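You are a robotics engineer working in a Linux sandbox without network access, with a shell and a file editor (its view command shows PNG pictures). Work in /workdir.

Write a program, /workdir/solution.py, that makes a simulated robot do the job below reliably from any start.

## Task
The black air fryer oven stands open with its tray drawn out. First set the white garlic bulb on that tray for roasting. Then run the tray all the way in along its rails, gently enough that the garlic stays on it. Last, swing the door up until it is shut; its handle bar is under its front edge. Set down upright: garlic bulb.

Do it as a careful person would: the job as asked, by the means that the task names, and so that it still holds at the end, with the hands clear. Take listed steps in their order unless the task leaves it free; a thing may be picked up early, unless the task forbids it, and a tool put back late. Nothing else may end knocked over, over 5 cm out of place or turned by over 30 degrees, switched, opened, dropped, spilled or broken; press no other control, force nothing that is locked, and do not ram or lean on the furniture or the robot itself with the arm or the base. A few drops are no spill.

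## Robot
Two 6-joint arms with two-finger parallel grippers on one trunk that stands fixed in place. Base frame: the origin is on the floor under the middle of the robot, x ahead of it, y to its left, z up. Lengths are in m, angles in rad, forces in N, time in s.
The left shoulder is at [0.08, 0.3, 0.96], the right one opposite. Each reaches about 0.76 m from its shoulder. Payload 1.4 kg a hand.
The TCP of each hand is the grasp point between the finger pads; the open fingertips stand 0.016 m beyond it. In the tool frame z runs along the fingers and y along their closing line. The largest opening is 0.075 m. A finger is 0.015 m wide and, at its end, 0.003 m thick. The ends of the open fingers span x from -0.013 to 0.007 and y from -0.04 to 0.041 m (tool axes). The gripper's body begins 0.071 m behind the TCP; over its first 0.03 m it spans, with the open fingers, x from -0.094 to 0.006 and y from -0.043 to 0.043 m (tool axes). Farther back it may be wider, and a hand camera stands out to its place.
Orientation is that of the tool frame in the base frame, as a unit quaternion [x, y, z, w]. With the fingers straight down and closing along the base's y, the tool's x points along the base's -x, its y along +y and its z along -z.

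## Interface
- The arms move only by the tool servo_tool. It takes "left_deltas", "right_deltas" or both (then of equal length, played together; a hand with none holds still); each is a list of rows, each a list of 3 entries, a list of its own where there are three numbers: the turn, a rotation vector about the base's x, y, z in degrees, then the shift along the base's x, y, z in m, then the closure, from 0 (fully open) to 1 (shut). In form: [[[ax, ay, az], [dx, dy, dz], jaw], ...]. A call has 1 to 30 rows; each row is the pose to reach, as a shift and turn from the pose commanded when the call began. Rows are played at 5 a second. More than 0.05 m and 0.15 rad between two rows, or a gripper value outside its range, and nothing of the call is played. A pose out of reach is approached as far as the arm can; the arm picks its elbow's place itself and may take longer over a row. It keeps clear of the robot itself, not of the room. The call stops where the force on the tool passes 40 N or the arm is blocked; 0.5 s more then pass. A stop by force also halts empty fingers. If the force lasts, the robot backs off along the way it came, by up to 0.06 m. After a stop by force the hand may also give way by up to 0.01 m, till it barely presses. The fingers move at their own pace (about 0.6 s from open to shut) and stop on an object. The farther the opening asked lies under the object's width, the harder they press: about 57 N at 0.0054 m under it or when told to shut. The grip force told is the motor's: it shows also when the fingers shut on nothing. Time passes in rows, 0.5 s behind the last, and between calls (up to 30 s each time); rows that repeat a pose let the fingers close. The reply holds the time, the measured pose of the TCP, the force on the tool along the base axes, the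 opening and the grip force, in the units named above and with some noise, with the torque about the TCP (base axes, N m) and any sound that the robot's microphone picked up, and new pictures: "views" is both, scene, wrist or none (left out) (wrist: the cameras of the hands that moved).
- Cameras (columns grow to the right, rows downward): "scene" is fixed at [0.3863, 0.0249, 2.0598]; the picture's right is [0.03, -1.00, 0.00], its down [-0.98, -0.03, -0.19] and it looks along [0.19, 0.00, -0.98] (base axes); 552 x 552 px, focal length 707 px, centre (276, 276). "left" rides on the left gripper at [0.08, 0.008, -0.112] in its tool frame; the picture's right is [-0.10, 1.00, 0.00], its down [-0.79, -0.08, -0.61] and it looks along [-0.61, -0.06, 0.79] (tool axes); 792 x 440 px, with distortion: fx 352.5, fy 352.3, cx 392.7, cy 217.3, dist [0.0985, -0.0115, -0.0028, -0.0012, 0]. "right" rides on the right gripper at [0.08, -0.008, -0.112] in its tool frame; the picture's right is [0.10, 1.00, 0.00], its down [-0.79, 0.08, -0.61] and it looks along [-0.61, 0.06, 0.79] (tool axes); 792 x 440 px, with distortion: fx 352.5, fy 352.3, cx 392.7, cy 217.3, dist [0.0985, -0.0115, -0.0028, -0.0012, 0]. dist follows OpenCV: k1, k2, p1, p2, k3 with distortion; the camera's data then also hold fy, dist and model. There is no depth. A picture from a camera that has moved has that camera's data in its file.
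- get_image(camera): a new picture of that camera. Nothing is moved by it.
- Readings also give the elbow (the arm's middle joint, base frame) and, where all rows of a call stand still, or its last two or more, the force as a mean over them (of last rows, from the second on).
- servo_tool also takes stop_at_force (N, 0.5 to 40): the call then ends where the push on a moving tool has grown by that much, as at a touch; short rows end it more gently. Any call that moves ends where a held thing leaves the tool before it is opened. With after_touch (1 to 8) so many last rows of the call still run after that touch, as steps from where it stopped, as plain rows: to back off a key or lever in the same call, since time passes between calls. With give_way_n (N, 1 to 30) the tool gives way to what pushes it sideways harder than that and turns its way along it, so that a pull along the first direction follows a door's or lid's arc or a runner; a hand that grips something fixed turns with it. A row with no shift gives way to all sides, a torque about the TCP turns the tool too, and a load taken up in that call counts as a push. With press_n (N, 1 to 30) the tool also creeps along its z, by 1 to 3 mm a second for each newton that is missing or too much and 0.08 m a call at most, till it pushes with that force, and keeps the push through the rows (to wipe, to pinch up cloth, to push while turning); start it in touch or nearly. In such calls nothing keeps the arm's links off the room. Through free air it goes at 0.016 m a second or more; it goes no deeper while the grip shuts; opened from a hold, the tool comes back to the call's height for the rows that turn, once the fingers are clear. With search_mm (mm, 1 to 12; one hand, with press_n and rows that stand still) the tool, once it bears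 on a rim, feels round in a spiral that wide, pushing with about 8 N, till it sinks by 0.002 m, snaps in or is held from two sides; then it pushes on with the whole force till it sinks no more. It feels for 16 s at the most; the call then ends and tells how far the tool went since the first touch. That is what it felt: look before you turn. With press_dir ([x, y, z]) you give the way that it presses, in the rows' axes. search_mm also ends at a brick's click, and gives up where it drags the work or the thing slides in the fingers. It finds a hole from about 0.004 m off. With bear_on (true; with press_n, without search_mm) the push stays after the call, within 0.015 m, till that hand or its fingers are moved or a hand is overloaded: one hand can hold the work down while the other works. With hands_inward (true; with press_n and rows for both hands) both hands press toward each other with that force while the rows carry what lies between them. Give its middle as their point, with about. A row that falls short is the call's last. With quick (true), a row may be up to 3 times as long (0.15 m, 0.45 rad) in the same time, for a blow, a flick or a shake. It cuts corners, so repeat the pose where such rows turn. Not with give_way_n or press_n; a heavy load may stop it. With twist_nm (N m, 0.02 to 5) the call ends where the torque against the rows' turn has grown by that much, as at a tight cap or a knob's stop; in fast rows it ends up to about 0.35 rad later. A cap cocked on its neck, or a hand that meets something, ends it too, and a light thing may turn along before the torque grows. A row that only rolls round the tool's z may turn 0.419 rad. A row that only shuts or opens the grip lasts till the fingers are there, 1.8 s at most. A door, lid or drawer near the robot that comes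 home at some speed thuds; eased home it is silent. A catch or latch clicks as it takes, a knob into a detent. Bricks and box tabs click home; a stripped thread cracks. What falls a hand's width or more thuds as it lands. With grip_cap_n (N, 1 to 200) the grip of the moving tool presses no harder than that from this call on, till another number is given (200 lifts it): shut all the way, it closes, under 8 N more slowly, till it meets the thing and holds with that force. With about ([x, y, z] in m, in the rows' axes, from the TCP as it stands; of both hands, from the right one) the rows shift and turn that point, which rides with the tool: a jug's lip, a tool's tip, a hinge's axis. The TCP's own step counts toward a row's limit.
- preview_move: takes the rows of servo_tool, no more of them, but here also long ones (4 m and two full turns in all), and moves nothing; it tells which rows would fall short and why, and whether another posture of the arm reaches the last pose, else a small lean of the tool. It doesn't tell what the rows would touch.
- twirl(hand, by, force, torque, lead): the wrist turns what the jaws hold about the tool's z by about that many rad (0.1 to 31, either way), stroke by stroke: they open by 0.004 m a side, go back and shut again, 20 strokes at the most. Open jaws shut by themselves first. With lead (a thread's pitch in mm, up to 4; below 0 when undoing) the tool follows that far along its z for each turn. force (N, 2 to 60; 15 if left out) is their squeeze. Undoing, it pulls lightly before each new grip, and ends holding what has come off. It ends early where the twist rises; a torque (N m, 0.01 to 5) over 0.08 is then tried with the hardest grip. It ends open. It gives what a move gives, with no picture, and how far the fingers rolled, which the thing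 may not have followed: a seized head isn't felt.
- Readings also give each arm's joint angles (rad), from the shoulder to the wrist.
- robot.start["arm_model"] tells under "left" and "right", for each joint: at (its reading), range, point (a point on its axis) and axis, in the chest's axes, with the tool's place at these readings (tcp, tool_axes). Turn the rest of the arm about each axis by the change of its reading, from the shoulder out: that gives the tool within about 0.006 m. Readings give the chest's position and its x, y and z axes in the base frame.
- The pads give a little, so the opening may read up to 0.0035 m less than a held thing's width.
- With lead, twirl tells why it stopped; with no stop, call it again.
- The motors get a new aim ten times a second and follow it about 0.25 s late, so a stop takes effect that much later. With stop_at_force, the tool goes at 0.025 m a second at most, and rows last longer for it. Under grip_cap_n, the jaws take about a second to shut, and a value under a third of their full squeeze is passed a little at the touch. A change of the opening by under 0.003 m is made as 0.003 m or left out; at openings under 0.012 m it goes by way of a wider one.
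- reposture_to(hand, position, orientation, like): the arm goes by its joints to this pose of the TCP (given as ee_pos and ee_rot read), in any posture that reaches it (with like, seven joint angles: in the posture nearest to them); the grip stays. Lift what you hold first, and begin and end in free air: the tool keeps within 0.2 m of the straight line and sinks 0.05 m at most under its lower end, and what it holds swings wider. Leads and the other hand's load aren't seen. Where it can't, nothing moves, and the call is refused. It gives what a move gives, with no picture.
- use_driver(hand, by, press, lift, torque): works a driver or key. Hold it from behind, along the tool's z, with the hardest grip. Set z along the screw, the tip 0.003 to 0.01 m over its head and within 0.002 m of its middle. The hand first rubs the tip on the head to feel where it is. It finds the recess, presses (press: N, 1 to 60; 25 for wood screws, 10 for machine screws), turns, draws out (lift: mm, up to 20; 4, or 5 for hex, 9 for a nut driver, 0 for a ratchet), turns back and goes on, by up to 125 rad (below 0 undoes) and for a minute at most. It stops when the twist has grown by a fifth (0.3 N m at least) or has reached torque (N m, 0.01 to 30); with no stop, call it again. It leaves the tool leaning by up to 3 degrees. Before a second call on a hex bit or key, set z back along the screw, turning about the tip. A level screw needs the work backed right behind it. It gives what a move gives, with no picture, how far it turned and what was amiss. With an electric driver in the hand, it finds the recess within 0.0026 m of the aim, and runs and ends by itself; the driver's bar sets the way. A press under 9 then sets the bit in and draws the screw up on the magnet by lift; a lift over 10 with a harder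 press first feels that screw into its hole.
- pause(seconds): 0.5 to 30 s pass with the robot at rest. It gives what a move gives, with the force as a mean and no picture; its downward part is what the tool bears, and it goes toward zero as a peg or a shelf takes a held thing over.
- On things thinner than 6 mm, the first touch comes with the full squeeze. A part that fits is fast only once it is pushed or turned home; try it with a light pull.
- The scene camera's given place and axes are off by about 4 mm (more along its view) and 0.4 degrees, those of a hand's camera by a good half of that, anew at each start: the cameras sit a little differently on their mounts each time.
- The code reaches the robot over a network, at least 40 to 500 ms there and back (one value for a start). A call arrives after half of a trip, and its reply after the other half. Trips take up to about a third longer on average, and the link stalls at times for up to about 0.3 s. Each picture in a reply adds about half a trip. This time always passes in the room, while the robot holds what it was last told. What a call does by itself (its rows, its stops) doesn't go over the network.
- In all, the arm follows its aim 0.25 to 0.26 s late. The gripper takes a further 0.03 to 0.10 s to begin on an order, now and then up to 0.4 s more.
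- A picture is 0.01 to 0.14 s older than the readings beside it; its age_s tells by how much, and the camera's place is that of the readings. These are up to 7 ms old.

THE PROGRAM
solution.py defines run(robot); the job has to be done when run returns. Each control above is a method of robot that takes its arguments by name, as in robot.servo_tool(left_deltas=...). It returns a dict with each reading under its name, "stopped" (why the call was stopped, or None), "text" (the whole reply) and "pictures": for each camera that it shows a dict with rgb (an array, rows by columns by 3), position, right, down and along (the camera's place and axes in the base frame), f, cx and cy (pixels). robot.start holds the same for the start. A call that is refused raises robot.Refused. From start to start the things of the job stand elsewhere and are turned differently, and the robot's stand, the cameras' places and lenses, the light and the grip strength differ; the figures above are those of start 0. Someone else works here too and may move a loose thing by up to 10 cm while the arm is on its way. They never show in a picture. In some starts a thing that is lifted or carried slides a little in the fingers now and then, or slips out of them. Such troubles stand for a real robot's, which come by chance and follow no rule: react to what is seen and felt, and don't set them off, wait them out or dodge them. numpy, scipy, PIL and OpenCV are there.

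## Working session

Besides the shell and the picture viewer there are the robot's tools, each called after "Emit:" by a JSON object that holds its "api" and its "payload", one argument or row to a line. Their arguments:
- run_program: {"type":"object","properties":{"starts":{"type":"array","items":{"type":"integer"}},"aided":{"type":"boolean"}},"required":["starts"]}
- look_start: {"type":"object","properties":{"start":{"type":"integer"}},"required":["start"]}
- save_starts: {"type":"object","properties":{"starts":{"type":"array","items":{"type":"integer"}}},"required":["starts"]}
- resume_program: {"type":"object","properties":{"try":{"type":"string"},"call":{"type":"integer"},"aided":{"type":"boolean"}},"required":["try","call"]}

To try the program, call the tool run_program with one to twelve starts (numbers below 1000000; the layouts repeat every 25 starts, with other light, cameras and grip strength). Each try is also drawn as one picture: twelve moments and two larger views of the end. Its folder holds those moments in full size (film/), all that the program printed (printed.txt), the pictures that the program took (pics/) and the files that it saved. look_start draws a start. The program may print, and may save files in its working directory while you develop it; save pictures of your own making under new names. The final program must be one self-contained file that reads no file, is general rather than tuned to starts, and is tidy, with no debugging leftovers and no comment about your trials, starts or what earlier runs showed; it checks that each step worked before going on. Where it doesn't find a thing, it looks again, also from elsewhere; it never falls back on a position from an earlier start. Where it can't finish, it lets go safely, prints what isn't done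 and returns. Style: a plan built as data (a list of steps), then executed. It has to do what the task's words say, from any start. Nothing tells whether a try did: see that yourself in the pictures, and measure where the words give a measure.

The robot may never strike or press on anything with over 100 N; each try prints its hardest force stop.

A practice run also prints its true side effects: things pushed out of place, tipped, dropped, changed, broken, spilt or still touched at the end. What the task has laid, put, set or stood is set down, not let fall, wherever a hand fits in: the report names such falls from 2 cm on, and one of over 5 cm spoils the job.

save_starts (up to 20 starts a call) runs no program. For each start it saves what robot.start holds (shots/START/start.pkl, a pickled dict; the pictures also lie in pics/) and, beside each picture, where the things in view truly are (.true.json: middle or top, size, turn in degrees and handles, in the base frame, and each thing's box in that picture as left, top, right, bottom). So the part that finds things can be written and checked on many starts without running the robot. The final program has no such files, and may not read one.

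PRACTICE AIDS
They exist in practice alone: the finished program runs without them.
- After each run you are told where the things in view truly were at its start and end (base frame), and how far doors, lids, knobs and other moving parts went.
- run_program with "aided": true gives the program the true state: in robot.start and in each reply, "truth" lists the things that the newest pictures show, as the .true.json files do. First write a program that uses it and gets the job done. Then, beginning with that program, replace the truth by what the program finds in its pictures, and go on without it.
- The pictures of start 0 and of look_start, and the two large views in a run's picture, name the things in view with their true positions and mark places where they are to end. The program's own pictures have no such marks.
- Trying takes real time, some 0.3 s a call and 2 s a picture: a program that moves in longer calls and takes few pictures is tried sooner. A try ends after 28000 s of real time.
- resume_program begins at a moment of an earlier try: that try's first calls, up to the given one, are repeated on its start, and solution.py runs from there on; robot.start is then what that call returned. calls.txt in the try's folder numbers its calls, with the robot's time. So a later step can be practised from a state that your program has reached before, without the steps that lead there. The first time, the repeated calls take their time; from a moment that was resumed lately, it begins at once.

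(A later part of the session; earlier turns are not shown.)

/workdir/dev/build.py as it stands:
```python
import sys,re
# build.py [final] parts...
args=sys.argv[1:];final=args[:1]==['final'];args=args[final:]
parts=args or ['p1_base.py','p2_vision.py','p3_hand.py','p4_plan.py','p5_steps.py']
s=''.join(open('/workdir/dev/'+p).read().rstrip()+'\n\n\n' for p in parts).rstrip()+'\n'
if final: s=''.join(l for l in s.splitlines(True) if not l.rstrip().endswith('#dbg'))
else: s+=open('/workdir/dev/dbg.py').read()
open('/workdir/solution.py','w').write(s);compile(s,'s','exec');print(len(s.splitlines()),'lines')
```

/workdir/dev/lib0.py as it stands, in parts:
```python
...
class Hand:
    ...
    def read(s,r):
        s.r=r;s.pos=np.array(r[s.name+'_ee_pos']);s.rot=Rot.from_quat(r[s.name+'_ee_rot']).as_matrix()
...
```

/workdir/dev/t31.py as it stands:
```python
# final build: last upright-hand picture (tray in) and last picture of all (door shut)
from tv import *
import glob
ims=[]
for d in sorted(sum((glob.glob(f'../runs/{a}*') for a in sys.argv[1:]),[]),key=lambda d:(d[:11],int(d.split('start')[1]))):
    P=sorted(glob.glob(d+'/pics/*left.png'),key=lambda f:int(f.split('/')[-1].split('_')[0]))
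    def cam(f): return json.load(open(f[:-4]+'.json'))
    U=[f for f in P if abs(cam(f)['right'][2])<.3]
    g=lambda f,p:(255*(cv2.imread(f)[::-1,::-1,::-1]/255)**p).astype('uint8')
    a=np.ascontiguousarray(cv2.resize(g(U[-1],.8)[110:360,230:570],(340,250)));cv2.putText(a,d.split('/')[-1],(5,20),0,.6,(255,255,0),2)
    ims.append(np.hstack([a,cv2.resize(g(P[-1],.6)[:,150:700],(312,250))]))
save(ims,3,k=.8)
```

```bash
cd /workdir/dev; python3 build.py final; cp ../solution.py final_v2.py; awk 'length>120{print FILENAME": "FNR": "length}' ../solution.py; python3 -m pyflakes ../solution.py 2>&1 | head; python3 - <<'E'
import ast,re,collections
s=open('/workdir/solution.py').read(); t=ast.parse(s)
names=set()
for n in ast.walk(t):
    if isinstance(n,(ast.FunctionDef,ast.ClassDef)): names.add(n.name)
    if isinstance(n,ast.Name) and isinstance(n.ctx,ast.Store): names.add(n.id)
    if isinstance(n,ast.alias): names.add(n.asname or n.name)
    if isinstance(n,ast.arg): names.add(n.arg)
print([n for n in names if len(re.findall(r'\b'+n+r'\b',s))<2])
print([l for l in s.splitlines() if re.search(r'note\(|truth|dbg|open\(|overlay|print\(',l)])
E
diff final_v1.py final_v2.py
```

```text
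1349 lines
python3.13: No module named pyflakes
['_eye']
['            print(f"Trying to {step.goal}: {trouble}.")', '            print("Not done:", "; ".join(step.goal for step in PLAN[index:-1] or [step]))', '    print("Done.")']
40a41
> BAR_WIDTH, GARLIC_WIDTH, STEM_WIDTH = 0.009, 0.036, 0.003  # the least openings at which the fingers hold these
41a43
> CAMERA_CORNERS = (0.08, -0.126), (0.08, -0.108), (0.093, -0.106), (0.109, -0.129)  # of its housing: tool x and z
535c537
<                            block((0.08, -0.02, -0.126), (0.106, 0.02, -0.108), (2, 3, 2)),
---
>                            [[x, y, z] for x, z in CAMERA_CORNERS for y in span(0.02, 0.02)],
785,786c787,788
< Grip = namedtuple("Grip", "holds pitches width force")
< Carry = namedtuple("Carry", "merit room hand grip hold pick_axes goal put_axes")
---
> Grip = namedtuple("Grip", "roll opening holds pick_pitches put_pitches")
> Carry = namedtuple("Carry", "merit room hand opening hold pick_axes goal put_axes")
788,794c790,798
< # Where the garlic's waist may lie in the hand, at which pitches of the hand, the least opening
< # that holds it, and the squeeze. Shallow holds let the camera under the hand clear the counter
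< # with a flatter hand, which reaches farther. The tapering top gives hold enough only for dragging.
< BY_WAIST = Grip(np.array([[-0.002, 0, 0.005], [0.003, 0, 0.008], [0.006, 0, 0.011]]),
<                 np.r_[24:46:2.0, 46:134:4.0], 0.036, 20)
< BY_TOP = Grip(np.array([[0.025, 0, 0.018], [0.029, 0, 0.021]]), np.r_[20:29:2.0], 0.008, 6)
< PUT_PITCHES = np.r_[0:20:4.0, 20:46:2.0, 46:90:4.0]
---
> # The ways to take the garlic: the hand's roll and opening, where the garlic's waist may lie in it, and its pitches.
> # The camera under the hand has to clear the counter. Shallow holds let it do so with a flatter hand,
> # which reaches farther; a slanted hand, with the camera swung aside, reaches farthest.
> LEVEL = Grip(0, FULL_OPENING, np.array([[-0.002, 0, 0.005], [0.003, 0, 0.008], [0.006, 0, 0.011]]),
>              np.r_[24:46:2.0, 46:134:4.0], np.r_[0:20:4.0, 20:46:2.0, 46:90:4.0])
> DEEP = LEVEL._replace(holds=LEVEL.holds[:1])
> SLANTED = [Grip(45 * side, 0.062, np.array([[0.007, -0.003 * side, 0.009]]), np.r_[20:28:2.0], np.r_[22:28:2.0])
>            for side in (-1, 1)]
> FAR = 0.7  # from an arm's column: beyond this a level hand runs out of reach
849c853
<     def room(self, hand, position, axes):
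---
>     def room(self, hand, position, axes, opening):
855c859
<                       + hand_shape(FULL_OPENING) @ np.swapaxes(axes[open_], -1, -2))
---
>                       + hand_shape(opening) @ np.swapaxes(axes[open_], -1, -2))
859c863
<     def grasps(self, hand, waist, pitches, yaws, holds=BY_WAIST.holds[:1]):
---
>     def grasps(self, hand, waist, pitches, yaws, grip=DEEP):
862,863c866,867
<         axes = attitude(heading(waist - hand.column) + yaw, pitch)
<         room = np.array([self.room(hand, waist - axes @ hold, axes) for hold in holds])
---
>         axes = attitude(heading(waist - hand.column) + yaw, pitch, grip.roll)
>         room = np.array([self.room(hand, waist - axes @ hold, axes, grip.opening) for hold in grip.holds])
890,895d893
<     def nearer_spots(self, right):
<         """Where a garlic that stands too far off to be lifted may be dragged to."""
<         floors = self.garlic.waist - GARLIC_WAIST * Z - 0.05 * attitude(span(60, 15), 0)[..., 2]
<         merits = [self.grasps(right, floor + GARLIC_WAIST * Z, [30, 34, 38], span(24, 8))[2].max() for floor in floors]
<         return cheapest([Spot(floor, Z, -merit) for floor, merit in zip(floors, merits)], 0.005)
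< 
906c904
<     def best_carry(self, hand, spots, grip):
---
>     def best_carry(self, hand, spots, grip=LEVEL):
909c907
<         pick_axes, pick_room, pick_merit = self.grasps(hand, self.garlic.waist, grip.pitches, span(128, 8), holds)
---
>         pick_axes, pick_room, pick_merit = self.grasps(hand, self.garlic.waist, grip.pick_pitches, span(128, 8), grip)
917c915
<             put_axes, put_room, put_merit = self.grasps(hand, floor + GARLIC_WAIST * Z, PUT_PITCHES, yaws, holds)
---
>             put_axes, put_room, put_merit = self.grasps(hand, floor + GARLIC_WAIST * Z, grip.put_pitches, yaws, grip)
927c925
<                              hand, grip, holds[hold], pick_axes[picks[pick]], goal, put_axes[put])
---
>                              hand, grip.opening, holds[hold], pick_axes[picks[pick]], goal, put_axes[put])
932c930
<         def best(spots, grip=BY_WAIST):
---
>         def best(spots, grip=LEVEL):
935c933
<         relays = self.relay_spots(left)
---
>         halfway = relays = self.relay_spots(left)
937c935,936
<             carries = [best(relays), best(self.righting_spots(right))]
---
>             halfway = self.righting_spots(right)
>             carries = [best(relays), best(halfway)]
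942,943c941,942
<             if max(carry.room for carry in carries) < 0.004:
<                 carries.append(best(self.nearer_spots(right), BY_TOP))
---
>         if all(np.linalg.norm(self.garlic.waist - hand.column) > FAR for hand in (left, right)):
>             carries += [best(halfway, grip) for grip in SLANTED]
982d980
< BAR_WIDTH, STEM_WIDTH = 0.009, 0.003  # the least openings at which the fingers hold the handle bar and the garlic
1115c1113
<             self.travel(hand, Pose(position, planned @ turn(0.15 * Y) if carry.grip is BY_TOP else planned))
---
>             self.travel(hand, Pose(position, planned))
1125a1124,1127
> 
>         def held():
>             return (waist - hand.position) @ hand.axes * [1, 0, 1]
> 
1126a1129
>         hand.grip(carry.opening, rows=1)
1129,1133c1132,1137
<         hand.grip(0, carry.grip.force, rows=1)
<         held = (waist - hand.position) @ hand.axes * [1, 0, 1]
<         require_sight(hand, hand.holds(carry.grip.width) and hand.opening < 0.06, "the fingers missed the garlic")
<         require(np.linalg.norm(held - carry.hold) < 0.011, "the fingers have no good hold of the garlic")
<         return held
---
>         require(np.linalg.norm(held() - carry.hold) < 0.013, "the fingers did not get round the garlic")
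>         hand.grip(0, rows=1)
>         require_sight(hand, GARLIC_WIDTH < hand.opening < 0.06, "the fingers missed the garlic")
>         require(hand.holds(GARLIC_WIDTH) and np.linalg.norm(held() - carry.hold) < 0.011,
>                 "the fingers have no good hold of the garlic")
>         return held()
1158c1162
<             here, end = hand.pose, goal if stops == 0 and hand.holds(carry.grip.width) else start
---
>             here, end = hand.pose, goal if stops == 0 and hand.holds(GARLIC_WIDTH) else start
1175c1179
<             if not self.maybe_fallen or kitchen.best_carry(self.left, kitchen.tray_spots(), BY_WAIST).room < 0:
---
>             if not self.maybe_fallen or kitchen.best_carry(self.left, kitchen.tray_spots()).room < 0:
1181,1186c1185,1187
<             if carry.grip is BY_TOP:
<                 hand.nudge(carry.goal.waist - kitchen.garlic.waist, speed=0.03)
<             else:
<                 self.maybe_fallen = True
<                 self.set_down(carry, held)
<                 self.maybe_fallen = False
---
>             self.maybe_fallen = True
>             self.set_down(carry, held)
>             self.maybe_fallen = False
1189c1190
<                 hand.grip(FULL_OPENING)
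---
>                 hand.grip(carry.opening)
1191c1192,1193
<         kitchen.garlic, self.maybe_tipped = carry.goal, carry.grip is BY_TOP or tilt_of(carry.goal.axis) > 12
---
>             hand.grip(FULL_OPENING, rows=1)
>         kitchen.garlic, self.maybe_tipped = carry.goal, carry.opening < FULL_OPENING or tilt_of(carry.goal.axis) > 12
```

Emit:
{"api": "run_program", "payload": {
  "starts": [94,95,96,97,98,99,100,101,102,103,104,105]
}}

```text
start 94: the program ran to its end; ended at 215 s after 125 calls; force stops 1, the hardest at 40 N; side effects: none; picture: runs/056_start94/film.png
truly, at the start (base frame, m): garlic bulb middle [0.745, -0.131, 0.943], turned -63.0 degrees; air fryer oven tray top [0.745, 0.17, 0.993], turned -90.0 degrees; air fryer oven tray middle [0.745, 0.17, 0.993], slid to 0.17 (shut 0.0, open 0.17); air fryer oven door middle [0.642, 0.17, 0.948], turned to 81.8 degrees (shut 0.0, open 88.0); fruit tartlet middle [0.53, 0.4, 0.933]; hulled strawberry middle [0.625, -0.198, 0.932], turned -180.0 degrees; snack tray middle [0.585, 0.43, 0.925], turned -176.0 degrees; fruit tartlet middle [0.55, 0.5, 0.933]; fruit tartlet middle [0.6, 0.43, 0.933]; fruit tartlet middle [0.63, 0.351, 0.932]; fruit tartlet middle [0.63, 0.51, 0.933]; can drawer middle [0.744, -0.11, 0.746], slid to 0.0 (shut 0.0, open 0.432)
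truly, at the end (base frame, m): air fryer oven door middle [0.769, 0.17, 1.066], turned to 0.0 degrees (shut 0.0, open 88.0); fruit tartlet middle [0.53, 0.4, 0.933]; snack tray middle [0.585, 0.43, 0.925], turned -176.0 degrees; hulled strawberry middle [0.625, -0.198, 0.932], turned -180.0 degrees; fruit tartlet middle [0.63, 0.35, 0.933]; fruit tartlet middle [0.6, 0.43, 0.933]; fruit tartlet middle [0.55, 0.5, 0.933]; fruit tartlet middle [0.63, 0.51, 0.933]
truly, parts that move: air fryer oven tray slides from 0 (shut) to 170 (open) mm: 170 at the start, -0 to 170 on the way, 0 at the end; air fryer oven door turns from 0 (shut) to 88 (open) degrees: 81.8 at the start, -0 to 81.9 on the way, 0 at the end; can drawer slides from 0 (shut) to 432 (open) mm: 0 at the start, 0 to 0 on the way, 0 at the end; air fryer oven dial turns from 0 (shut) to 270 (open) degrees: 0 at the start, 0 to 0 on the way, 0 at the end; utensil top drawer slides from 0 (shut) to 432 (open) mm: 0 at the start, 0 to 0 on the way, 0 at the end
Done.

start 95: the program ran to its end; ended at 604 s after 293 calls; force stops 1, the hardest at 40 N; side effects: none; picture: runs/056_start95/film.png
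truly, at the start (base frame, m): garlic bulb middle [0.535, -0.118, 0.943], turned -112.0 degrees; air fryer oven tray top [0.745, 0.17, 0.993], turned -90.0 degrees; air fryer oven tray middle [0.745, 0.17, 0.993], slid to 0.17 (shut 0.0, open 0.17); air fryer oven door middle [0.642, 0.17, 0.948], turned to 81.8 degrees (shut 0.0, open 88.0); fruit tartlet middle [0.53, 0.4, 0.933]; hulled strawberry middle [0.674, -0.28, 0.932], turned -180.0 degrees; snack tray middle [0.585, 0.43, 0.925], turned -176.0 degrees; fruit tartlet middle [0.6, 0.43, 0.933]; fruit tartlet middle [0.63, 0.351, 0.932]; can drawer middle [0.744, -0.11, 0.746], slid to 0.0 (shut 0.0, open 0.432)
truly, at the end (base frame, m): air fryer oven door middle [0.769, 0.17, 1.066], turned to 0.0 degrees (shut 0.0, open 88.0); fruit tartlet middle [0.53, 0.4, 0.933]; snack tray middle [0.585, 0.43, 0.925], turned -176.0 degrees; fruit tartlet middle [0.63, 0.35, 0.933]; fruit tartlet middle [0.6, 0.43, 0.933]; hulled strawberry middle [0.674, -0.28, 0.932], turned -180.0 degrees
truly, parts that move: air fryer oven tray slides from 0 (shut) to 170 (open) mm: 170 at the start, -0 to 170 on the way, 0 at the end; air fryer oven door turns from 0 (shut) to 88 (open) degrees: 81.8 at the start, -0 to 81.9 on the way, 0 at the end; can drawer slides from 0 (shut) to 432 (open) mm: 0 at the start, 0 to 0 on the way, 0 at the end; air fryer oven dial turns from 0 (shut) to 270 (open) degrees: 0 at the start, 0 to 0 on the way, 0 at the end; utensil top drawer slides from 0 (shut) to 432 (open) mm: 0 at the start, 0 to 0 on the way, 0 at the end
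Trying to set the garlic upright on the tray: the garlic slipped from the fingers.
Trying to set the garlic upright on the tray: the garlic slipped from the fingers.
Trying to set the garlic upright on the tray: the garlic is not where it was.
Trying to set the garlic upright on the tray: the garlic slipped from the fingers.
Trying to set the garlic upright on the tray: the garlic slipped from the fingers.
Trying to set the garlic upright on the tray: the garlic slipped from the fingers.
Trying to set the garlic upright on the tray: the garlic slipped from the fingers.
Done.

start 96: the program ran to its end; ended at 169 s after 85 calls; force stops 0; side effects: none; picture: runs/056_start96/film.png
truly, at the start (base frame, m): garlic bulb middle [0.564, -0.195, 0.943], turned -170.0 degrees; air fryer oven tray top [0.745, 0.07, 0.993], turned -90.0 degrees; air fryer oven tray middle [0.745, 0.07, 0.993], slid to 0.17 (shut 0.0, open 0.17); air fryer oven door middle [0.642, 0.07, 0.948], turned to 81.8 degrees (shut 0.0, open 88.0); fruit tartlet middle [0.53, 0.3, 0.933]; fruit tartlet middle [0.55, 0.4, 0.933]; hulled strawberry middle [0.625, -0.44, 0.932], turned -180.0 degrees; snack tray middle [0.585, 0.33, 0.925], turned -176.0 degrees; fruit tartlet middle [0.6, 0.33, 0.933]; fruit tartlet middle [0.63, 0.251, 0.932]; fruit tartlet middle [0.63, 0.41, 0.933]; can drawer middle [0.744, -0.21, 0.746], slid to 0.0 (shut 0.0, open 0.432)
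truly, at the end (base frame, m): air fryer oven door middle [0.769, 0.07, 1.066], turned to 0.0 degrees (shut 0.0, open 88.0); fruit tartlet middle [0.53, 0.3, 0.933]; fruit tartlet middle [0.55, 0.4, 0.933]; snack tray middle [0.585, 0.33, 0.925], turned -176.0 degrees; fruit tartlet middle [0.6, 0.33, 0.933]; fruit tartlet middle [0.63, 0.25, 0.933]; hulled strawberry middle [0.625, -0.44, 0.932], turned -180.0 degrees; fruit tartlet middle [0.63, 0.41, 0.933]
truly, parts that move: air fryer oven tray slides from 0 (shut) to 170 (open) mm: 170 at the start, -0 to 170 on the way, 0 at the end; air fryer oven door turns from 0 (shut) to 88 (open) degrees: 81.8 at the start, -0 to 81.9 on the way, 0 at the end; can drawer slides from 0 (shut) to 432 (open) mm: 0 at the start, 0 to 0 on the way, 0 at the end; air fryer oven dial turns from 0 (shut) to 270 (open) degrees: 0 at the start, 0 to 0 on the way, 0 at the end; utensil top drawer slides from 0 (shut) to 432 (open) mm: 0 at the start, 0 to 0 on the way, 0 at the end
Done.

start 97: the program ran to its end; ended at 212 s after 123 calls; force stops 0; side effects: none; picture: runs/056_start97/film.png
truly, at the start (base frame, m): garlic bulb middle [0.707, -0.277, 0.943], turned -102.0 degrees; air fryer oven tray top [0.745, 0.17, 0.993], turned -90.0 degrees; air fryer oven tray middle [0.745, 0.17, 0.993], slid to 0.17 (shut 0.0, open 0.17); air fryer oven door middle [0.642, 0.17, 0.948], turned to 81.8 degrees (shut 0.0, open 88.0); hulled strawberry middle [0.625, -0.315, 0.932], turned -180.0 degrees; fruit tartlet middle [0.53, 0.4, 0.933]; snack tray middle [0.585, 0.43, 0.925], turned -176.0 degrees; fruit tartlet middle [0.6, 0.43, 0.933]; fruit tartlet middle [0.63, 0.351, 0.932]; can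 drawer middle [0.744, -0.11, 0.746], slid to 0.0 (shut 0.0, open 0.432)
truly, at the end (base frame, m): air fryer oven door middle [0.769, 0.17, 1.066], turned to 0.0 degrees (shut 0.0, open 88.0); fruit tartlet middle [0.53, 0.4, 0.933]; snack tray middle [0.585, 0.43, 0.925], turned -176.0 degrees; hulled strawberry middle [0.625, -0.315, 0.932], turned -180.0 degrees; fruit tartlet middle [0.63, 0.35, 0.933]; fruit tartlet middle [0.6, 0.43, 0.933]
truly, parts that move: air fryer oven tray slides from 0 (shut) to 170 (open) mm: 170 at the start, -0 to 170 on the way, 0 at the end; air fryer oven door turns from 0 (shut) to 88 (open) degrees: 81.8 at the start, -0 to 81.9 on the way, 0 at the end; can drawer slides from 0 (shut) to 432 (open) mm: 0 at the start, 0 to 0 on the way, 0 at the end; air fryer oven dial turns from 0 (shut) to 270 (open) degrees: 0 at the start, 0 to 0 on the way, 0 at the end; utensil top drawer slides from 0 (shut) to 432 (open) mm: 0 at the start, 0 to 0 on the way, 0 at the end
Done.

start 98: the program ran to its end; ended at 218 s after 119 calls; force stops 0; side effects: none; picture: runs/056_start98/film.png
truly, at the start (base frame, m): garlic bulb middle [0.715, -0.194, 0.943], turned -52.0 degrees; air fryer oven tray top [0.745, 0.17, 0.993], turned -90.0 degrees; air fryer oven tray middle [0.745, 0.17, 0.993], slid to 0.17 (shut 0.0, open 0.17); air fryer oven door middle [0.642, 0.17, 0.948], turned to 81.8 degrees (shut 0.0, open 88.0); fruit tartlet middle [0.53, 0.4, 0.933]; snack tray middle [0.585, 0.43, 0.925], turned -176.0 degrees; hulled strawberry middle [0.703, -0.28, 0.932], turned 180.0 degrees; fruit tartlet middle [0.63, 0.351, 0.932]; can drawer middle [0.744, -0.11, 0.746], slid to 0.0 (shut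 0.0, open 0.432)
truly, at the end (base frame, m): air fryer oven door middle [0.769, 0.17, 1.066], turned to 0.0 degrees (shut 0.0, open 88.0); fruit tartlet middle [0.53, 0.4, 0.933]; snack tray middle [0.585, 0.43, 0.925], turned -176.0 degrees; fruit tartlet middle [0.63, 0.35, 0.933]; hulled strawberry middle [0.703, -0.28, 0.932], turned 180.0 degrees
truly, parts that move: air fryer oven tray slides from 0 (shut) to 170 (open) mm: 170 at the start, -0 to 170 on the way, 0 at the end; air fryer oven door turns from 0 (shut) to 88 (open) degrees: 81.8 at the start, 0 to 81.9 on the way, 0 at the end; can drawer slides from 0 (shut) to 432 (open) mm: 0 at the start, 0 to 0 on the way, 0 at the end; air fryer oven dial turns from 0 (shut) to 270 (open) degrees: 0 at the start, 0 to 0 on the way, 0 at the end; utensil top drawer slides from 0 (shut) to 432 (open) mm: 0 at the start, 0 to 0 on the way, 0 at the end
Done.

start 99: the program ran to its end; ended at 221 s after 122 calls; force stops 0; side effects: none; picture: runs/056_start99/film.png
truly, at the start (base frame, m): garlic bulb middle [0.652, -0.199, 0.943], turned 157.0 degrees; air fryer oven tray top [0.745, 0.12, 0.993], turned -90.0 degrees; air fryer oven tray middle [0.745, 0.12, 0.993], slid to 0.17 (shut 0.0, open 0.17); air fryer oven door middle [0.642, 0.12, 0.948], turned to 81.8 degrees (shut 0.0, open 88.0); hulled strawberry middle [0.575, -0.33, 0.932], turned -180.0 degrees; fruit tartlet middle [0.53, 0.35, 0.933]; fruit tartlet middle [0.55, 0.45, 0.933]; snack tray middle [0.585, 0.38, 0.925], turned -176.0 degrees; fruit tartlet middle [0.6, 0.38, 0.933]; fruit tartlet middle [0.63, 0.301, 0.932]; fruit tartlet middle [0.63, 0.46, 0.933]; can drawer middle [0.744, -0.16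, 0.746], slid to 0.0 (shut 0.0, open 0.432)
truly, at the end (base frame, m): air fryer oven tray middle [0.915, 0.12, 0.993], slid to 0.0 (shut 0.0, open 0.17); air fryer oven door middle [0.769, 0.12, 1.066], turned to 0.0 degrees (shut 0.0, open 88.0); fruit tartlet middle [0.53, 0.35, 0.933]; hulled strawberry middle [0.575, -0.33, 0.932], turned -180.0 degrees; fruit tartlet middle [0.55, 0.45, 0.933]; snack tray middle [0.585, 0.38, 0.925], turned -176.0 degrees; fruit tartlet middle [0.6, 0.38, 0.933]; fruit tartlet middle [0.63, 0.3, 0.933]; fruit tartlet middle [0.63, 0.46, 0.933]
truly, parts that move: air fryer oven tray slides from 0 (shut) to 170 (open) mm: 170 at the start, -0 to 170 on the way, 0 at the end; air fryer oven door turns from 0 (shut) to 88 (open) degrees: 81.8 at the start, -0 to 81.9 on the way, 0 at the end; can drawer slides from 0 (shut) to 432 (open) mm: 0 at the start, 0 to 0 on the way, 0 at the end; air fryer oven dial turns from 0 (shut) to 270 (open) degrees: 0 at the start, 0 to 0 on the way, 0 at the end; utensil top drawer slides from 0 (shut) to 432 (open) mm: 0 at the start, 0 to 0 on the way, 0 at the end
Done.

start 100: the program ran to its end; ended at 553 s after 286 calls; force stops 0; side effects: none; picture: runs/056_start100/film.png
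truly, at the start (base frame, m): garlic bulb middle [0.638, -0.131, 0.943], turned 160.0 degrees; air fryer oven tray top [0.745, 0.17, 0.993], turned -90.0 degrees; air fryer oven tray middle [0.745, 0.17, 0.993], slid to 0.17 (shut 0.0, open 0.17); air fryer oven door middle [0.642, 0.17, 0.948], turned to 81.8 degrees (shut 0.0, open 88.0); fruit tartlet middle [0.53, 0.4, 0.933]; hulled strawberry middle [0.625, -0.208, 0.932], turned -180.0 degrees; snack tray middle [0.585, 0.43, 0.925], turned -176.0 degrees; fruit tartlet middle [0.55, 0.5, 0.933]; fruit tartlet middle [0.6, 0.43, 0.933]; fruit tartlet middle [0.63, 0.351, 0.932]; fruit tartlet middle [0.63, 0.51, 0.933]; can drawer middle [0.744, -0.11, 0.746], slid to 0.0 (shut 0.0, open 0.432)
truly, at the end (base frame, m): air fryer oven door middle [0.769, 0.17, 1.066], turned to 0.0 degrees (shut 0.0, open 88.0); fruit tartlet middle [0.53, 0.4, 0.933]; hulled strawberry middle [0.625, -0.208, 0.932], turned -180.0 degrees; snack tray middle [0.585, 0.43, 0.925], turned -176.0 degrees; fruit tartlet middle [0.63, 0.35, 0.933]; fruit tartlet middle [0.6, 0.43, 0.933]; fruit tartlet middle [0.55, 0.5, 0.933]; fruit tartlet middle [0.63, 0.51, 0.933]
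truly, parts that move: air fryer oven tray slides from 0 (shut) to 170 (open) mm: 170 at the start, -0 to 170 on the way, 0 at the end; air fryer oven door turns from 0 (shut) to 88 (open) degrees: 81.8 at the start, -0 to 81.9 on the way, 0 at the end; can drawer slides from 0 (shut) to 432 (open) mm: 0 at the start, 0 to 0 on the way, 0 at the end; air fryer oven dial turns from 0 (shut) to 270 (open) degrees: 0 at the start, 0 to 0 on the way, 0 at the end; utensil top drawer slides from 0 (shut) to 432 (open) mm: 0 at the start, 0 to 0 on the way, 0 at the end
Trying to set the garlic upright on the tray: the garlic is not where it was.
Trying to set the garlic upright on the tray: the garlic slipped from the fingers.
Trying to set the garlic upright on the tray: the garlic slipped from the fingers.
Done.

start 101: the program ran to its end; ended at 286 s after 162 calls; force stops 0; side effects: none; picture: runs/056_start101/film.png
truly, at the start (base frame, m): garlic bulb middle [0.649, -0.245, 0.943], turned 6.0 degrees; air fryer oven tray top [0.745, 0.17, 0.993], turned -90.0 degrees; air fryer oven tray middle [0.745, 0.17, 0.993], slid to 0.17 (shut 0.0, open 0.17); air fryer oven door middle [0.642, 0.17, 0.948], turned to 81.8 degrees (shut 0.0, open 88.0); hulled strawberry middle [0.552, -0.28, 0.932], turned -180.0 degrees; fruit tartlet middle [0.53, 0.4, 0.933]; snack tray middle [0.585, 0.43, 0.925], turned -176.0 degrees; fruit tartlet middle [0.55, 0.5, 0.933]; fruit tartlet middle [0.6, 0.43, 0.933]; fruit tartlet middle [0.63, 0.351, 0.932]; fruit tartlet middle [0.63, 0.51, 0.933]; can drawer middle [0.744, -0.11, 0.746], slid to 0.0 (shut 0.0, open 0.432)
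truly, at the end (base frame, m): air fryer oven door middle [0.769, 0.17, 1.066], turned to 0.0 degrees (shut 0.0, open 88.0); hulled strawberry middle [0.552, -0.28, 0.932], turned -180.0 degrees; fruit tartlet middle [0.53, 0.4, 0.933]; snack tray middle [0.585, 0.43, 0.925], turned -176.0 degrees; fruit tartlet middle [0.63, 0.35, 0.933]; fruit tartlet middle [0.6, 0.43, 0.933]; fruit tartlet middle [0.55, 0.5, 0.933]; fruit tartlet middle [0.63, 0.51, 0.933]
truly, parts that move: air fryer oven tray slides from 0 (shut) to 170 (open) mm: 170 at the start, -0 to 170 on the way, 0 at the end; air fryer oven door turns from 0 (shut) to 88 (open) degrees: 81.8 at the start, -0 to 81.9 on the way, 0 at the end; can drawer slides from 0 (shut) to 432 (open) mm: 0 at the start, 0 to 0 on the way, 0 at the end; air fryer oven dial turns from 0 (shut) to 270 (open) degrees: 0 at the start, 0 to 0 on the way, 0 at the end; utensil top drawer slides from 0 (shut) to 432 (open) mm: 0 at the start, 0 to 0 on the way, 0 at the end
Trying to set the garlic upright on the tray: the garlic is not where it was.
Done.

start 102: the program ran to its end; ended at 294 s after 138 calls; force stops 0; side effects: none; picture: runs/056_start102/film.png
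truly, at the start (base frame, m): garlic bulb middle [0.594, -0.178, 0.943], turned 79.0 degrees; air fryer oven tray top [0.745, 0.12, 0.993], turned -90.0 degrees; air fryer oven tray middle [0.745, 0.12, 0.993], slid to 0.17 (shut 0.0, open 0.17); air fryer oven door middle [0.642, 0.12, 0.948], turned to 81.8 degrees (shut 0.0, open 88.0); fruit tartlet middle [0.53, 0.35, 0.933]; fruit tartlet middle [0.55, 0.45, 0.933]; snack tray middle [0.585, 0.38, 0.925], turned -176.0 degrees; fruit tartlet middle [0.6, 0.38, 0.933]; fruit tartlet middle [0.63, 0.301, 0.932]; hulled strawberry middle [0.74, -0.33, 0.932], turned -180.0 degrees; can drawer middle [0.744, -0.16, 0.746], slid to 0.0 (shut 0.0, open 0.432)
truly, at the end (base frame, m): air fryer oven door middle [0.769, 0.12, 1.066], turned to 0.0 degrees (shut 0.0, open 88.0); fruit tartlet middle [0.53, 0.35, 0.933]; snack tray middle [0.585, 0.38, 0.925], turned -176.0 degrees; fruit tartlet middle [0.55, 0.45, 0.933]; fruit tartlet middle [0.6, 0.38, 0.933]; fruit tartlet middle [0.63, 0.3, 0.933]; hulled strawberry middle [0.74, -0.33, 0.932], turned -180.0 degrees
truly, parts that move: air fryer oven tray slides from 0 (shut) to 170 (open) mm: 170 at the start, -0 to 170 on the way, 0 at the end; air fryer oven door turns from 0 (shut) to 88 (open) degrees: 81.8 at the start, -0 to 81.9 on the way, 0 at the end; can drawer slides from 0 (shut) to 432 (open) mm: 0 at the start, 0 to 0 on the way, 0 at the end; air fryer oven dial turns from 0 (shut) to 270 (open) degrees: 0 at the start, 0 to 0 on the way, 0 at the end; utensil top drawer slides from 0 (shut) to 432 (open) mm: 0 at the start, 0 to 0 on the way, 0 at the end
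Trying to set the garlic upright on the tray: the garlic is not where it was.
Done.

start 103: the program ran to its end; ended at 262 s after 131 calls; force stops 0; side effects: none; picture: runs/056_start103/film.png
truly, at the start (base frame, m): garlic bulb middle [0.654, -0.121, 0.943], turned -79.0 degrees; air fryer oven tray top [0.745, 0.12, 0.993], turned -90.0 degrees; air fryer oven tray middle [0.745, 0.12, 0.993], slid to 0.17 (shut 0.0, open 0.17); air fryer oven door middle [0.642, 0.12, 0.948], turned to 81.8 degrees (shut 0.0, open 88.0); fruit tartlet middle [0.53, 0.35, 0.933]; fruit tartlet middle [0.55, 0.45, 0.933]; snack tray middle [0.585, 0.38, 0.925], turned -176.0 degrees; fruit tartlet middle [0.6, 0.38, 0.933]; fruit tartlet middle [0.63, 0.301, 0.932]; hulled strawberry middle [0.728, -0.33, 0.932], turned -180.0 degrees; fruit tartlet middle [0.63, 0.46, 0.933]; can drawer middle [0.744, -0.16, 0.746], slid to 0.0 (shut 0.0, open 0.432)
truly, at the end (base frame, m): air fryer oven door middle [0.769, 0.12, 1.066], turned to 0.0 degrees (shut 0.0, open 88.0); fruit tartlet middle [0.53, 0.35, 0.933]; snack tray middle [0.585, 0.38, 0.925], turned -176.0 degrees; fruit tartlet middle [0.55, 0.45, 0.933]; fruit tartlet middle [0.6, 0.38, 0.933]; fruit tartlet middle [0.63, 0.3, 0.933]; fruit tartlet middle [0.63, 0.46, 0.933]; hulled strawberry middle [0.728, -0.33, 0.932], turned -180.0 degrees
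truly, parts that move: air fryer oven tray slides from 0 (shut) to 170 (open) mm: 170 at the start, -0 to 170 on the way, 0 at the end; air fryer oven door turns from 0 (shut) to 88 (open) degrees: 81.8 at the start, -0 to 81.9 on the way, 0 at the end; can drawer slides from 0 (shut) to 432 (open) mm: 0 at the start, 0 to 0 on the way, 0 at the end; air fryer oven dial turns from 0 (shut) to 270 (open) degrees: 0 at the start, 0 to 0 on the way, 0 at the end; utensil top drawer slides from 0 (shut) to 432 (open) mm: 0 at the start, 0 to 0 on the way, 0 at the end
Trying to set the garlic upright on the tray: the garlic is not where it was.
Done.

start 104: the program ran to its end; ended at 182 s after 92 calls; force stops 0; side effects: none; picture: runs/056_start104/film.png
truly, at the start (base frame, m): garlic bulb middle [0.578, -0.167, 0.943], turned 118.0 degrees; air fryer oven tray top [0.745, 0.17, 0.993], turned -90.0 degrees; air fryer oven tray middle [0.745, 0.17, 0.993], slid to 0.17 (shut 0.0, open 0.17); air fryer oven door middle [0.642, 0.17, 0.948], turned to 81.8 degrees (shut 0.0, open 88.0); fruit tartlet middle [0.53, 0.4, 0.933]; snack tray middle [0.585, 0.43, 0.925], turned -176.0 degrees; hulled strawberry middle [0.708, -0.28, 0.932], turned -180.0 degrees; fruit tartlet middle [0.55, 0.5, 0.933]; fruit tartlet middle [0.6, 0.43, 0.933]; fruit tartlet middle [0.63, 0.351, 0.932]; fruit tartlet middle [0.63, 0.51, 0.933]; can drawer middle [0.744, -0.11, 0.746], slid to 0.0 (shut 0.0, open 0.432)
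truly, at the end (base frame, m): air fryer oven door middle [0.769, 0.17, 1.066], turned to 0.0 degrees (shut 0.0, open 88.0); fruit tartlet middle [0.53, 0.4, 0.933]; snack tray middle [0.585, 0.43, 0.925], turned -176.0 degrees; fruit tartlet middle [0.63, 0.35, 0.933]; fruit tartlet middle [0.6, 0.43, 0.933]; fruit tartlet middle [0.55, 0.5, 0.933]; hulled strawberry middle [0.708, -0.28, 0.932], turned -180.0 degrees; fruit tartlet middle [0.63, 0.51, 0.933]
truly, parts that move: air fryer oven tray slides from 0 (shut) to 170 (open) mm: 170 at the start, -0 to 170 on the way, 0 at the end; air fryer oven door turns from 0 (shut) to 88 (open) degrees: 81.8 at the start, -0 to 81.9 on the way, 0 at the end; can drawer slides from 0 (shut) to 432 (open) mm: 0 at the start, 0 to 0 on the way, 0 at the end; air fryer oven dial turns from 0 (shut) to 270 (open) degrees: 0 at the start, 0 to 0 on the way, 0 at the end; utensil top drawer slides from 0 (shut) to 432 (open) mm: 0 at the start, 0 to 0 on the way, 0 at the end
Done.

start 105: the program ran to its end; ended at 210 s after 118 calls; force stops 0; side effects: none; picture: runs/056_start105/film.png
truly, at the start (base frame, m): garlic bulb middle [0.69, -0.201, 0.943], turned 157.0 degrees; air fryer oven tray top [0.745, 0.17, 0.993], turned -90.0 degrees; air fryer oven tray middle [0.745, 0.17, 0.993], slid to 0.17 (shut 0.0, open 0.17); air fryer oven door middle [0.642, 0.17, 0.948], turned to 81.8 degrees (shut 0.0, open 88.0); hulled strawberry middle [0.625, -0.319, 0.932], turned -180.0 degrees; fruit tartlet middle [0.53, 0.4, 0.933]; snack tray middle [0.585, 0.43, 0.925], turned -176.0 degrees; fruit tartlet middle [0.55, 0.5, 0.933]; fruit tartlet middle [0.6, 0.43, 0.933]; fruit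 tartlet middle [0.63, 0.351, 0.932]; fruit tartlet middle [0.63, 0.51, 0.933]; can drawer middle [0.744, -0.11, 0.746], slid to 0.0 (shut 0.0, open 0.432)
truly, at the end (base frame, m): air fryer oven door middle [0.769, 0.17, 1.066], turned to 0.0 degrees (shut 0.0, open 88.0); fruit tartlet middle [0.53, 0.4, 0.933]; snack tray middle [0.585, 0.43, 0.925], turned -176.0 degrees; hulled strawberry middle [0.625, -0.319, 0.932], turned -180.0 degrees; fruit tartlet middle [0.63, 0.35, 0.933]; fruit tartlet middle [0.6, 0.43, 0.933]; fruit tartlet middle [0.55, 0.5, 0.933]; fruit tartlet middle [0.63, 0.51, 0.933]
truly, parts that move: air fryer oven tray slides from 0 (shut) to 170 (open) mm: 170 at the start, -0 to 170 on the way, 0.1 at the end; air fryer oven door turns from 0 (shut) to 88 (open) degrees: 81.8 at the start, -0 to 81.9 on the way, 0 at the end; can drawer slides from 0 (shut) to 432 (open) mm: 0 at the start, 0 to 0 on the way, 0 at the end; air fryer oven dial turns from 0 (shut) to 270 (open) degrees: 0 at the start, 0 to 0 on the way, 0 at the end; utensil top drawer slides from 0 (shut) to 432 (open) mm: 0 at the start, 0 to 0 on the way, 0 at the end
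Done.
```

```bash
cd /workdir; md5sum solution.py dev/final_v2.py; cd dev; python3 t31.py 056; ls /workdir/runs | tail -14
```

```text
678634bf06d984150c528e376faacf65  solution.py
678634bf06d984150c528e376faacf65  dev/final_v2.py
054_start69
055_start6
056_start100
056_start101
056_start102
056_start103
056_start104
056_start105
056_start94
056_start95
056_start96
056_start97
056_start98
056_start99
```

View /workdir/pics/z.png

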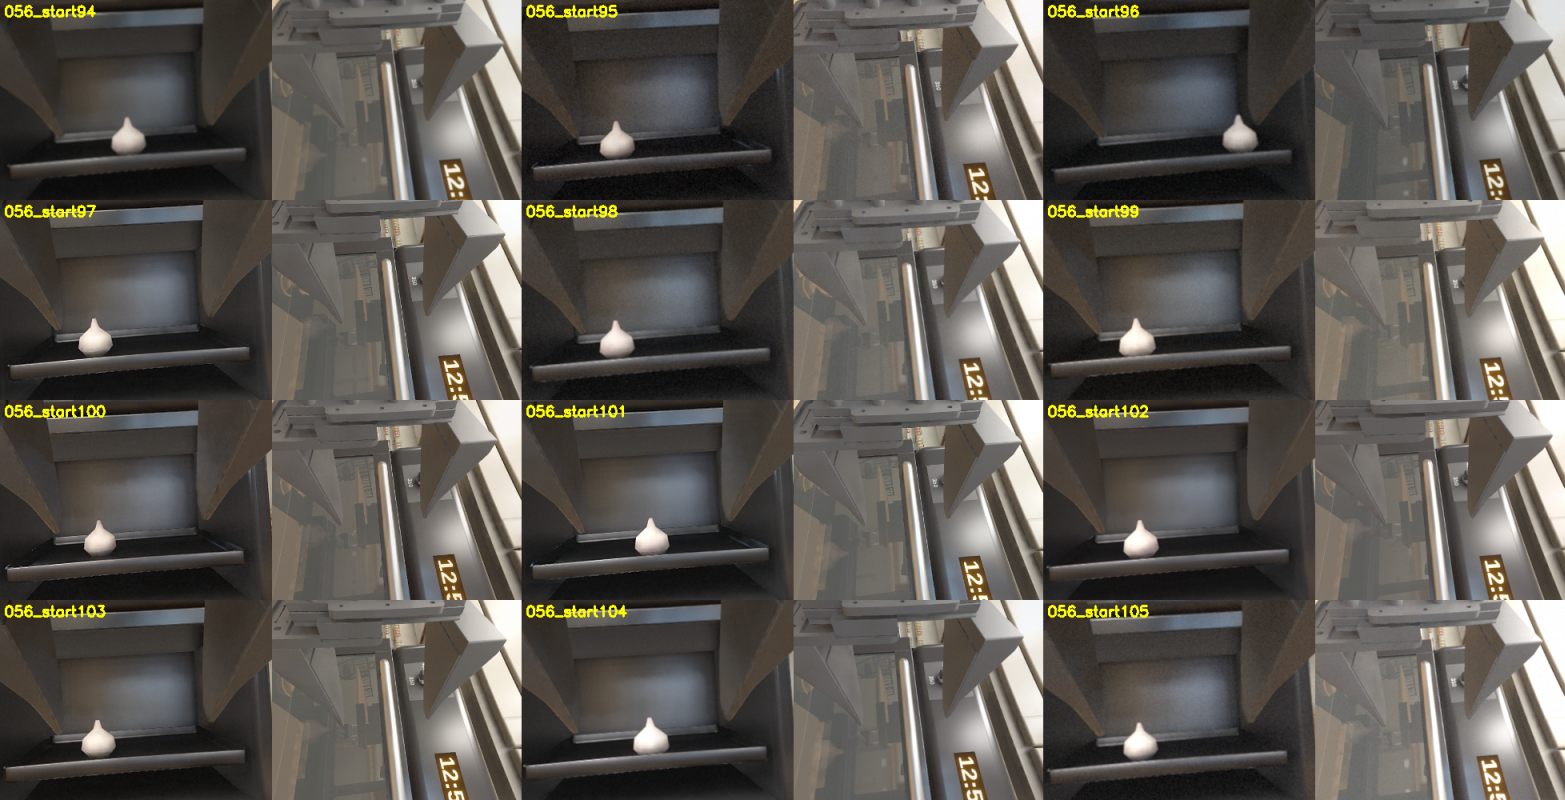

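```bash
cd /workdir/runs; ls 056_start94; for s in 94 95; do echo == $s; cat 056_start$s/printed.txt; grep -n -i "force\|stop" 056_start$s/calls.txt | head -30; done; cat /workdir/dev/t31.py
```

```text
calls.txt
film
film.png
pics
printed.txt
solution.py
== 94
Done.
== 95
Trying to set the garlic upright on the tray: the garlic slipped from the fingers.
Trying to set the garlic upright on the tray: the garlic slipped from the fingers.
Trying to set the garlic upright on the tray: the garlic is not where it was.
Trying to set the garlic upright on the tray: the garlic slipped from the fingers.
Trying to set the garlic upright on the tray: the garlic slipped from the fingers.
Trying to set the garlic upright on the tray: the garlic slipped from the fingers.
Trying to set the garlic upright on the tray: the garlic slipped from the fingers.
Done.
# final build: last upright-hand picture (tray in) and last picture of all (door shut)
from tv import *
import glob
ims=[]
for d in sorted(sum((glob.glob(f'../runs/{a}*') for a in sys.argv[1:]),[]),key=lambda d:(d[:11],int(d.split('start')[1]))):
    P=sorted(glob.glob(d+'/pics/*left.png'),key=lambda f:int(f.split('/')[-1].split('_')[0]))
    def cam(f): return json.load(open(f[:-4]+'.json'))
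    U=[f for f in P if abs(cam(f)['right'][2])<.3]
    g=lambda f,p:(255*(cv2.imread(f)[::-1,::-1,::-1]/255)**p).astype('uint8')
    a=np.ascontiguousarray(cv2.resize(g(U[-1],.8)[110:360,230:570],(340,250)));cv2.putText(a,d.split('/')[-1],(5,20),0,.6,(255,255,0),2)
    ims.append(np.hstack([a,cv2.resize(g(P[-1],.6)[:,150:700],(312,250))]))
save(ims,3,k=.8)
```

```bash
cd /workdir/runs; cut -c1-170 056_start94/calls.txt | head -120; ls 056_start94/pics | head -100
```

```text
1 3.3 s servo_tool
2 6.3 s servo_tool
3 7.1 s servo_tool
4 12.7 s servo_tool
5 13.6 s servo_tool
6 14.4 s servo_tool
7 17.8 s servo_tool
8 18.6 s servo_tool
9 19.4 s servo_tool
10 20.3 s servo_tool
11 22.3 s servo_tool
12 23.1 s servo_tool
13 23.9 s servo_tool
14 26.5 s servo_tool
15 32.2 s servo_tool
16 33.0 s servo_tool
17 33.8 s servo_tool
18 34.6 s servo_tool
19 35.4 s servo_tool
20 36.2 s servo_tool
21 37.0 s servo_tool
22 37.8 s servo_tool
23 38.6 s servo_tool
24 39.4 s servo_tool
25 40.1 s servo_tool
26 41.1 s servo_tool
27 42.5 s servo_tool
28 44.5 s servo_tool
29 45.3 s servo_tool
30 48.8 s servo_tool
31 49.5 s servo_tool
32 54.7 s servo_tool
33 55.5 s servo_tool
34 56.3 s servo_tool
35 59.4 s servo_tool
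36 60.2 s servo_tool
37 61.0 s servo_tool
38 61.8 s servo_tool
39 62.6 s servo_tool
40 64.4 s servo_tool
41 65.2 s servo_tool
42 67.2 s servo_tool
43 73.9 s servo_tool
44 75.3 s servo_tool
45 76.5 s servo_tool
46 77.3 s servo_tool
47 78.1 s servo_tool
48 78.9 s servo_tool
49 79.7 s servo_tool
50 80.4 s servo_tool
51 81.2 s servo_tool
52 82.0 s servo_tool
53 82.8 s servo_tool
54 83.6 s servo_tool
55 84.9 s servo_tool
56 86.3 s servo_tool
57 88.4 s servo_tool
58 89.2 s servo_tool
59 92.6 s servo_tool
60 93.4 s servo_tool
61 97.3 s servo_tool
62 98.0 s servo_tool
63 98.9 s servo_tool
64 102.7 s servo_tool
65 103.5 s servo_tool
66 104.3 s servo_tool
67 114.8 s servo_tool
68 115.6 s servo_tool
69 116.5 s servo_tool
70 121.2 s servo_tool
71 125.9 s servo_tool
72 126.6 s servo_tool
73 127.5 s servo_tool
74 129.0 s servo_tool
75 129.8 s servo_tool
76 134.2 s servo_tool
77 135.0 s servo_tool
78 135.8 s servo_tool
79 136.6 s servo_tool
80 137.4 s servo_tool
81 138.2 s servo_tool
82 139.0 s servo_tool
83 139.8 s servo_tool
84 140.6 s servo_tool
85 144.4 s servo_tool
86 145.6 s servo_tool
87 151.2 s servo_tool
88 152.0 s servo_tool
89 152.9 s servo_tool
90 160.3 s servo_tool
91 161.1 s servo_tool
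92 161.9 s servo_tool
93 165.6 s servo_tool
94 167.2 s servo_tool
95 168.2 s servo_tool
96 169.0 s servo_tool
97 170.2 s servo_tool
98 171.4 s servo_tool
99 174.5 s pause
100 175.7 s servo_tool
101 176.5 s servo_tool
102 177.3 s servo_tool
103 179.0 s servo_tool
104 180.6 s servo_tool
105 181.9 s servo_tool
106 185.8 s servo_tool
107 186.6 s servo_tool
108 193.2 s servo_tool
109 194.4 s servo_tool
110 195.2 s servo_tool
111 196.0 s servo_tool
112 196.8 s servo_tool
113 197.6 s servo_tool
114 198.4 s servo_tool
115 199.2 s servo_tool
116 199.9 s servo_tool
117 200.7 s servo_tool
118 201.7 s servo_tool
119 203.6 s servo_tool
120 204.6 s servo_tool
000_left.json
000_left.png
000_right.json
000_right.png
000_scene.json
000_scene.png
004_scene.json
004_scene.png
007_right.json
007_right.png
008_right.json
008_right.png
012_right.json
012_right.png
013_right.json
013_right.png
038_scene.json
038_scene.png
041_left.json
041_left.png
042_left.json
042_left.png
047_left.json
047_left.png
048_left.json
048_left.png
074_scene.json
074_scene.png
076_left.json
076_left.png
077_left.json
077_left.png
080_left.json
080_left.png
081_left.json
081_left.png
085_left.json
085_left.png
086_left.json
086_left.png
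090_left.json
090_left.png
091_left.json
091_left.png
109_left.json
109_left.png
111_left.json
111_left.png
114_left.json
114_left.png
115_left.json
115_left.png
150_left.json
150_left.png
151_left.json
151_left.png
```

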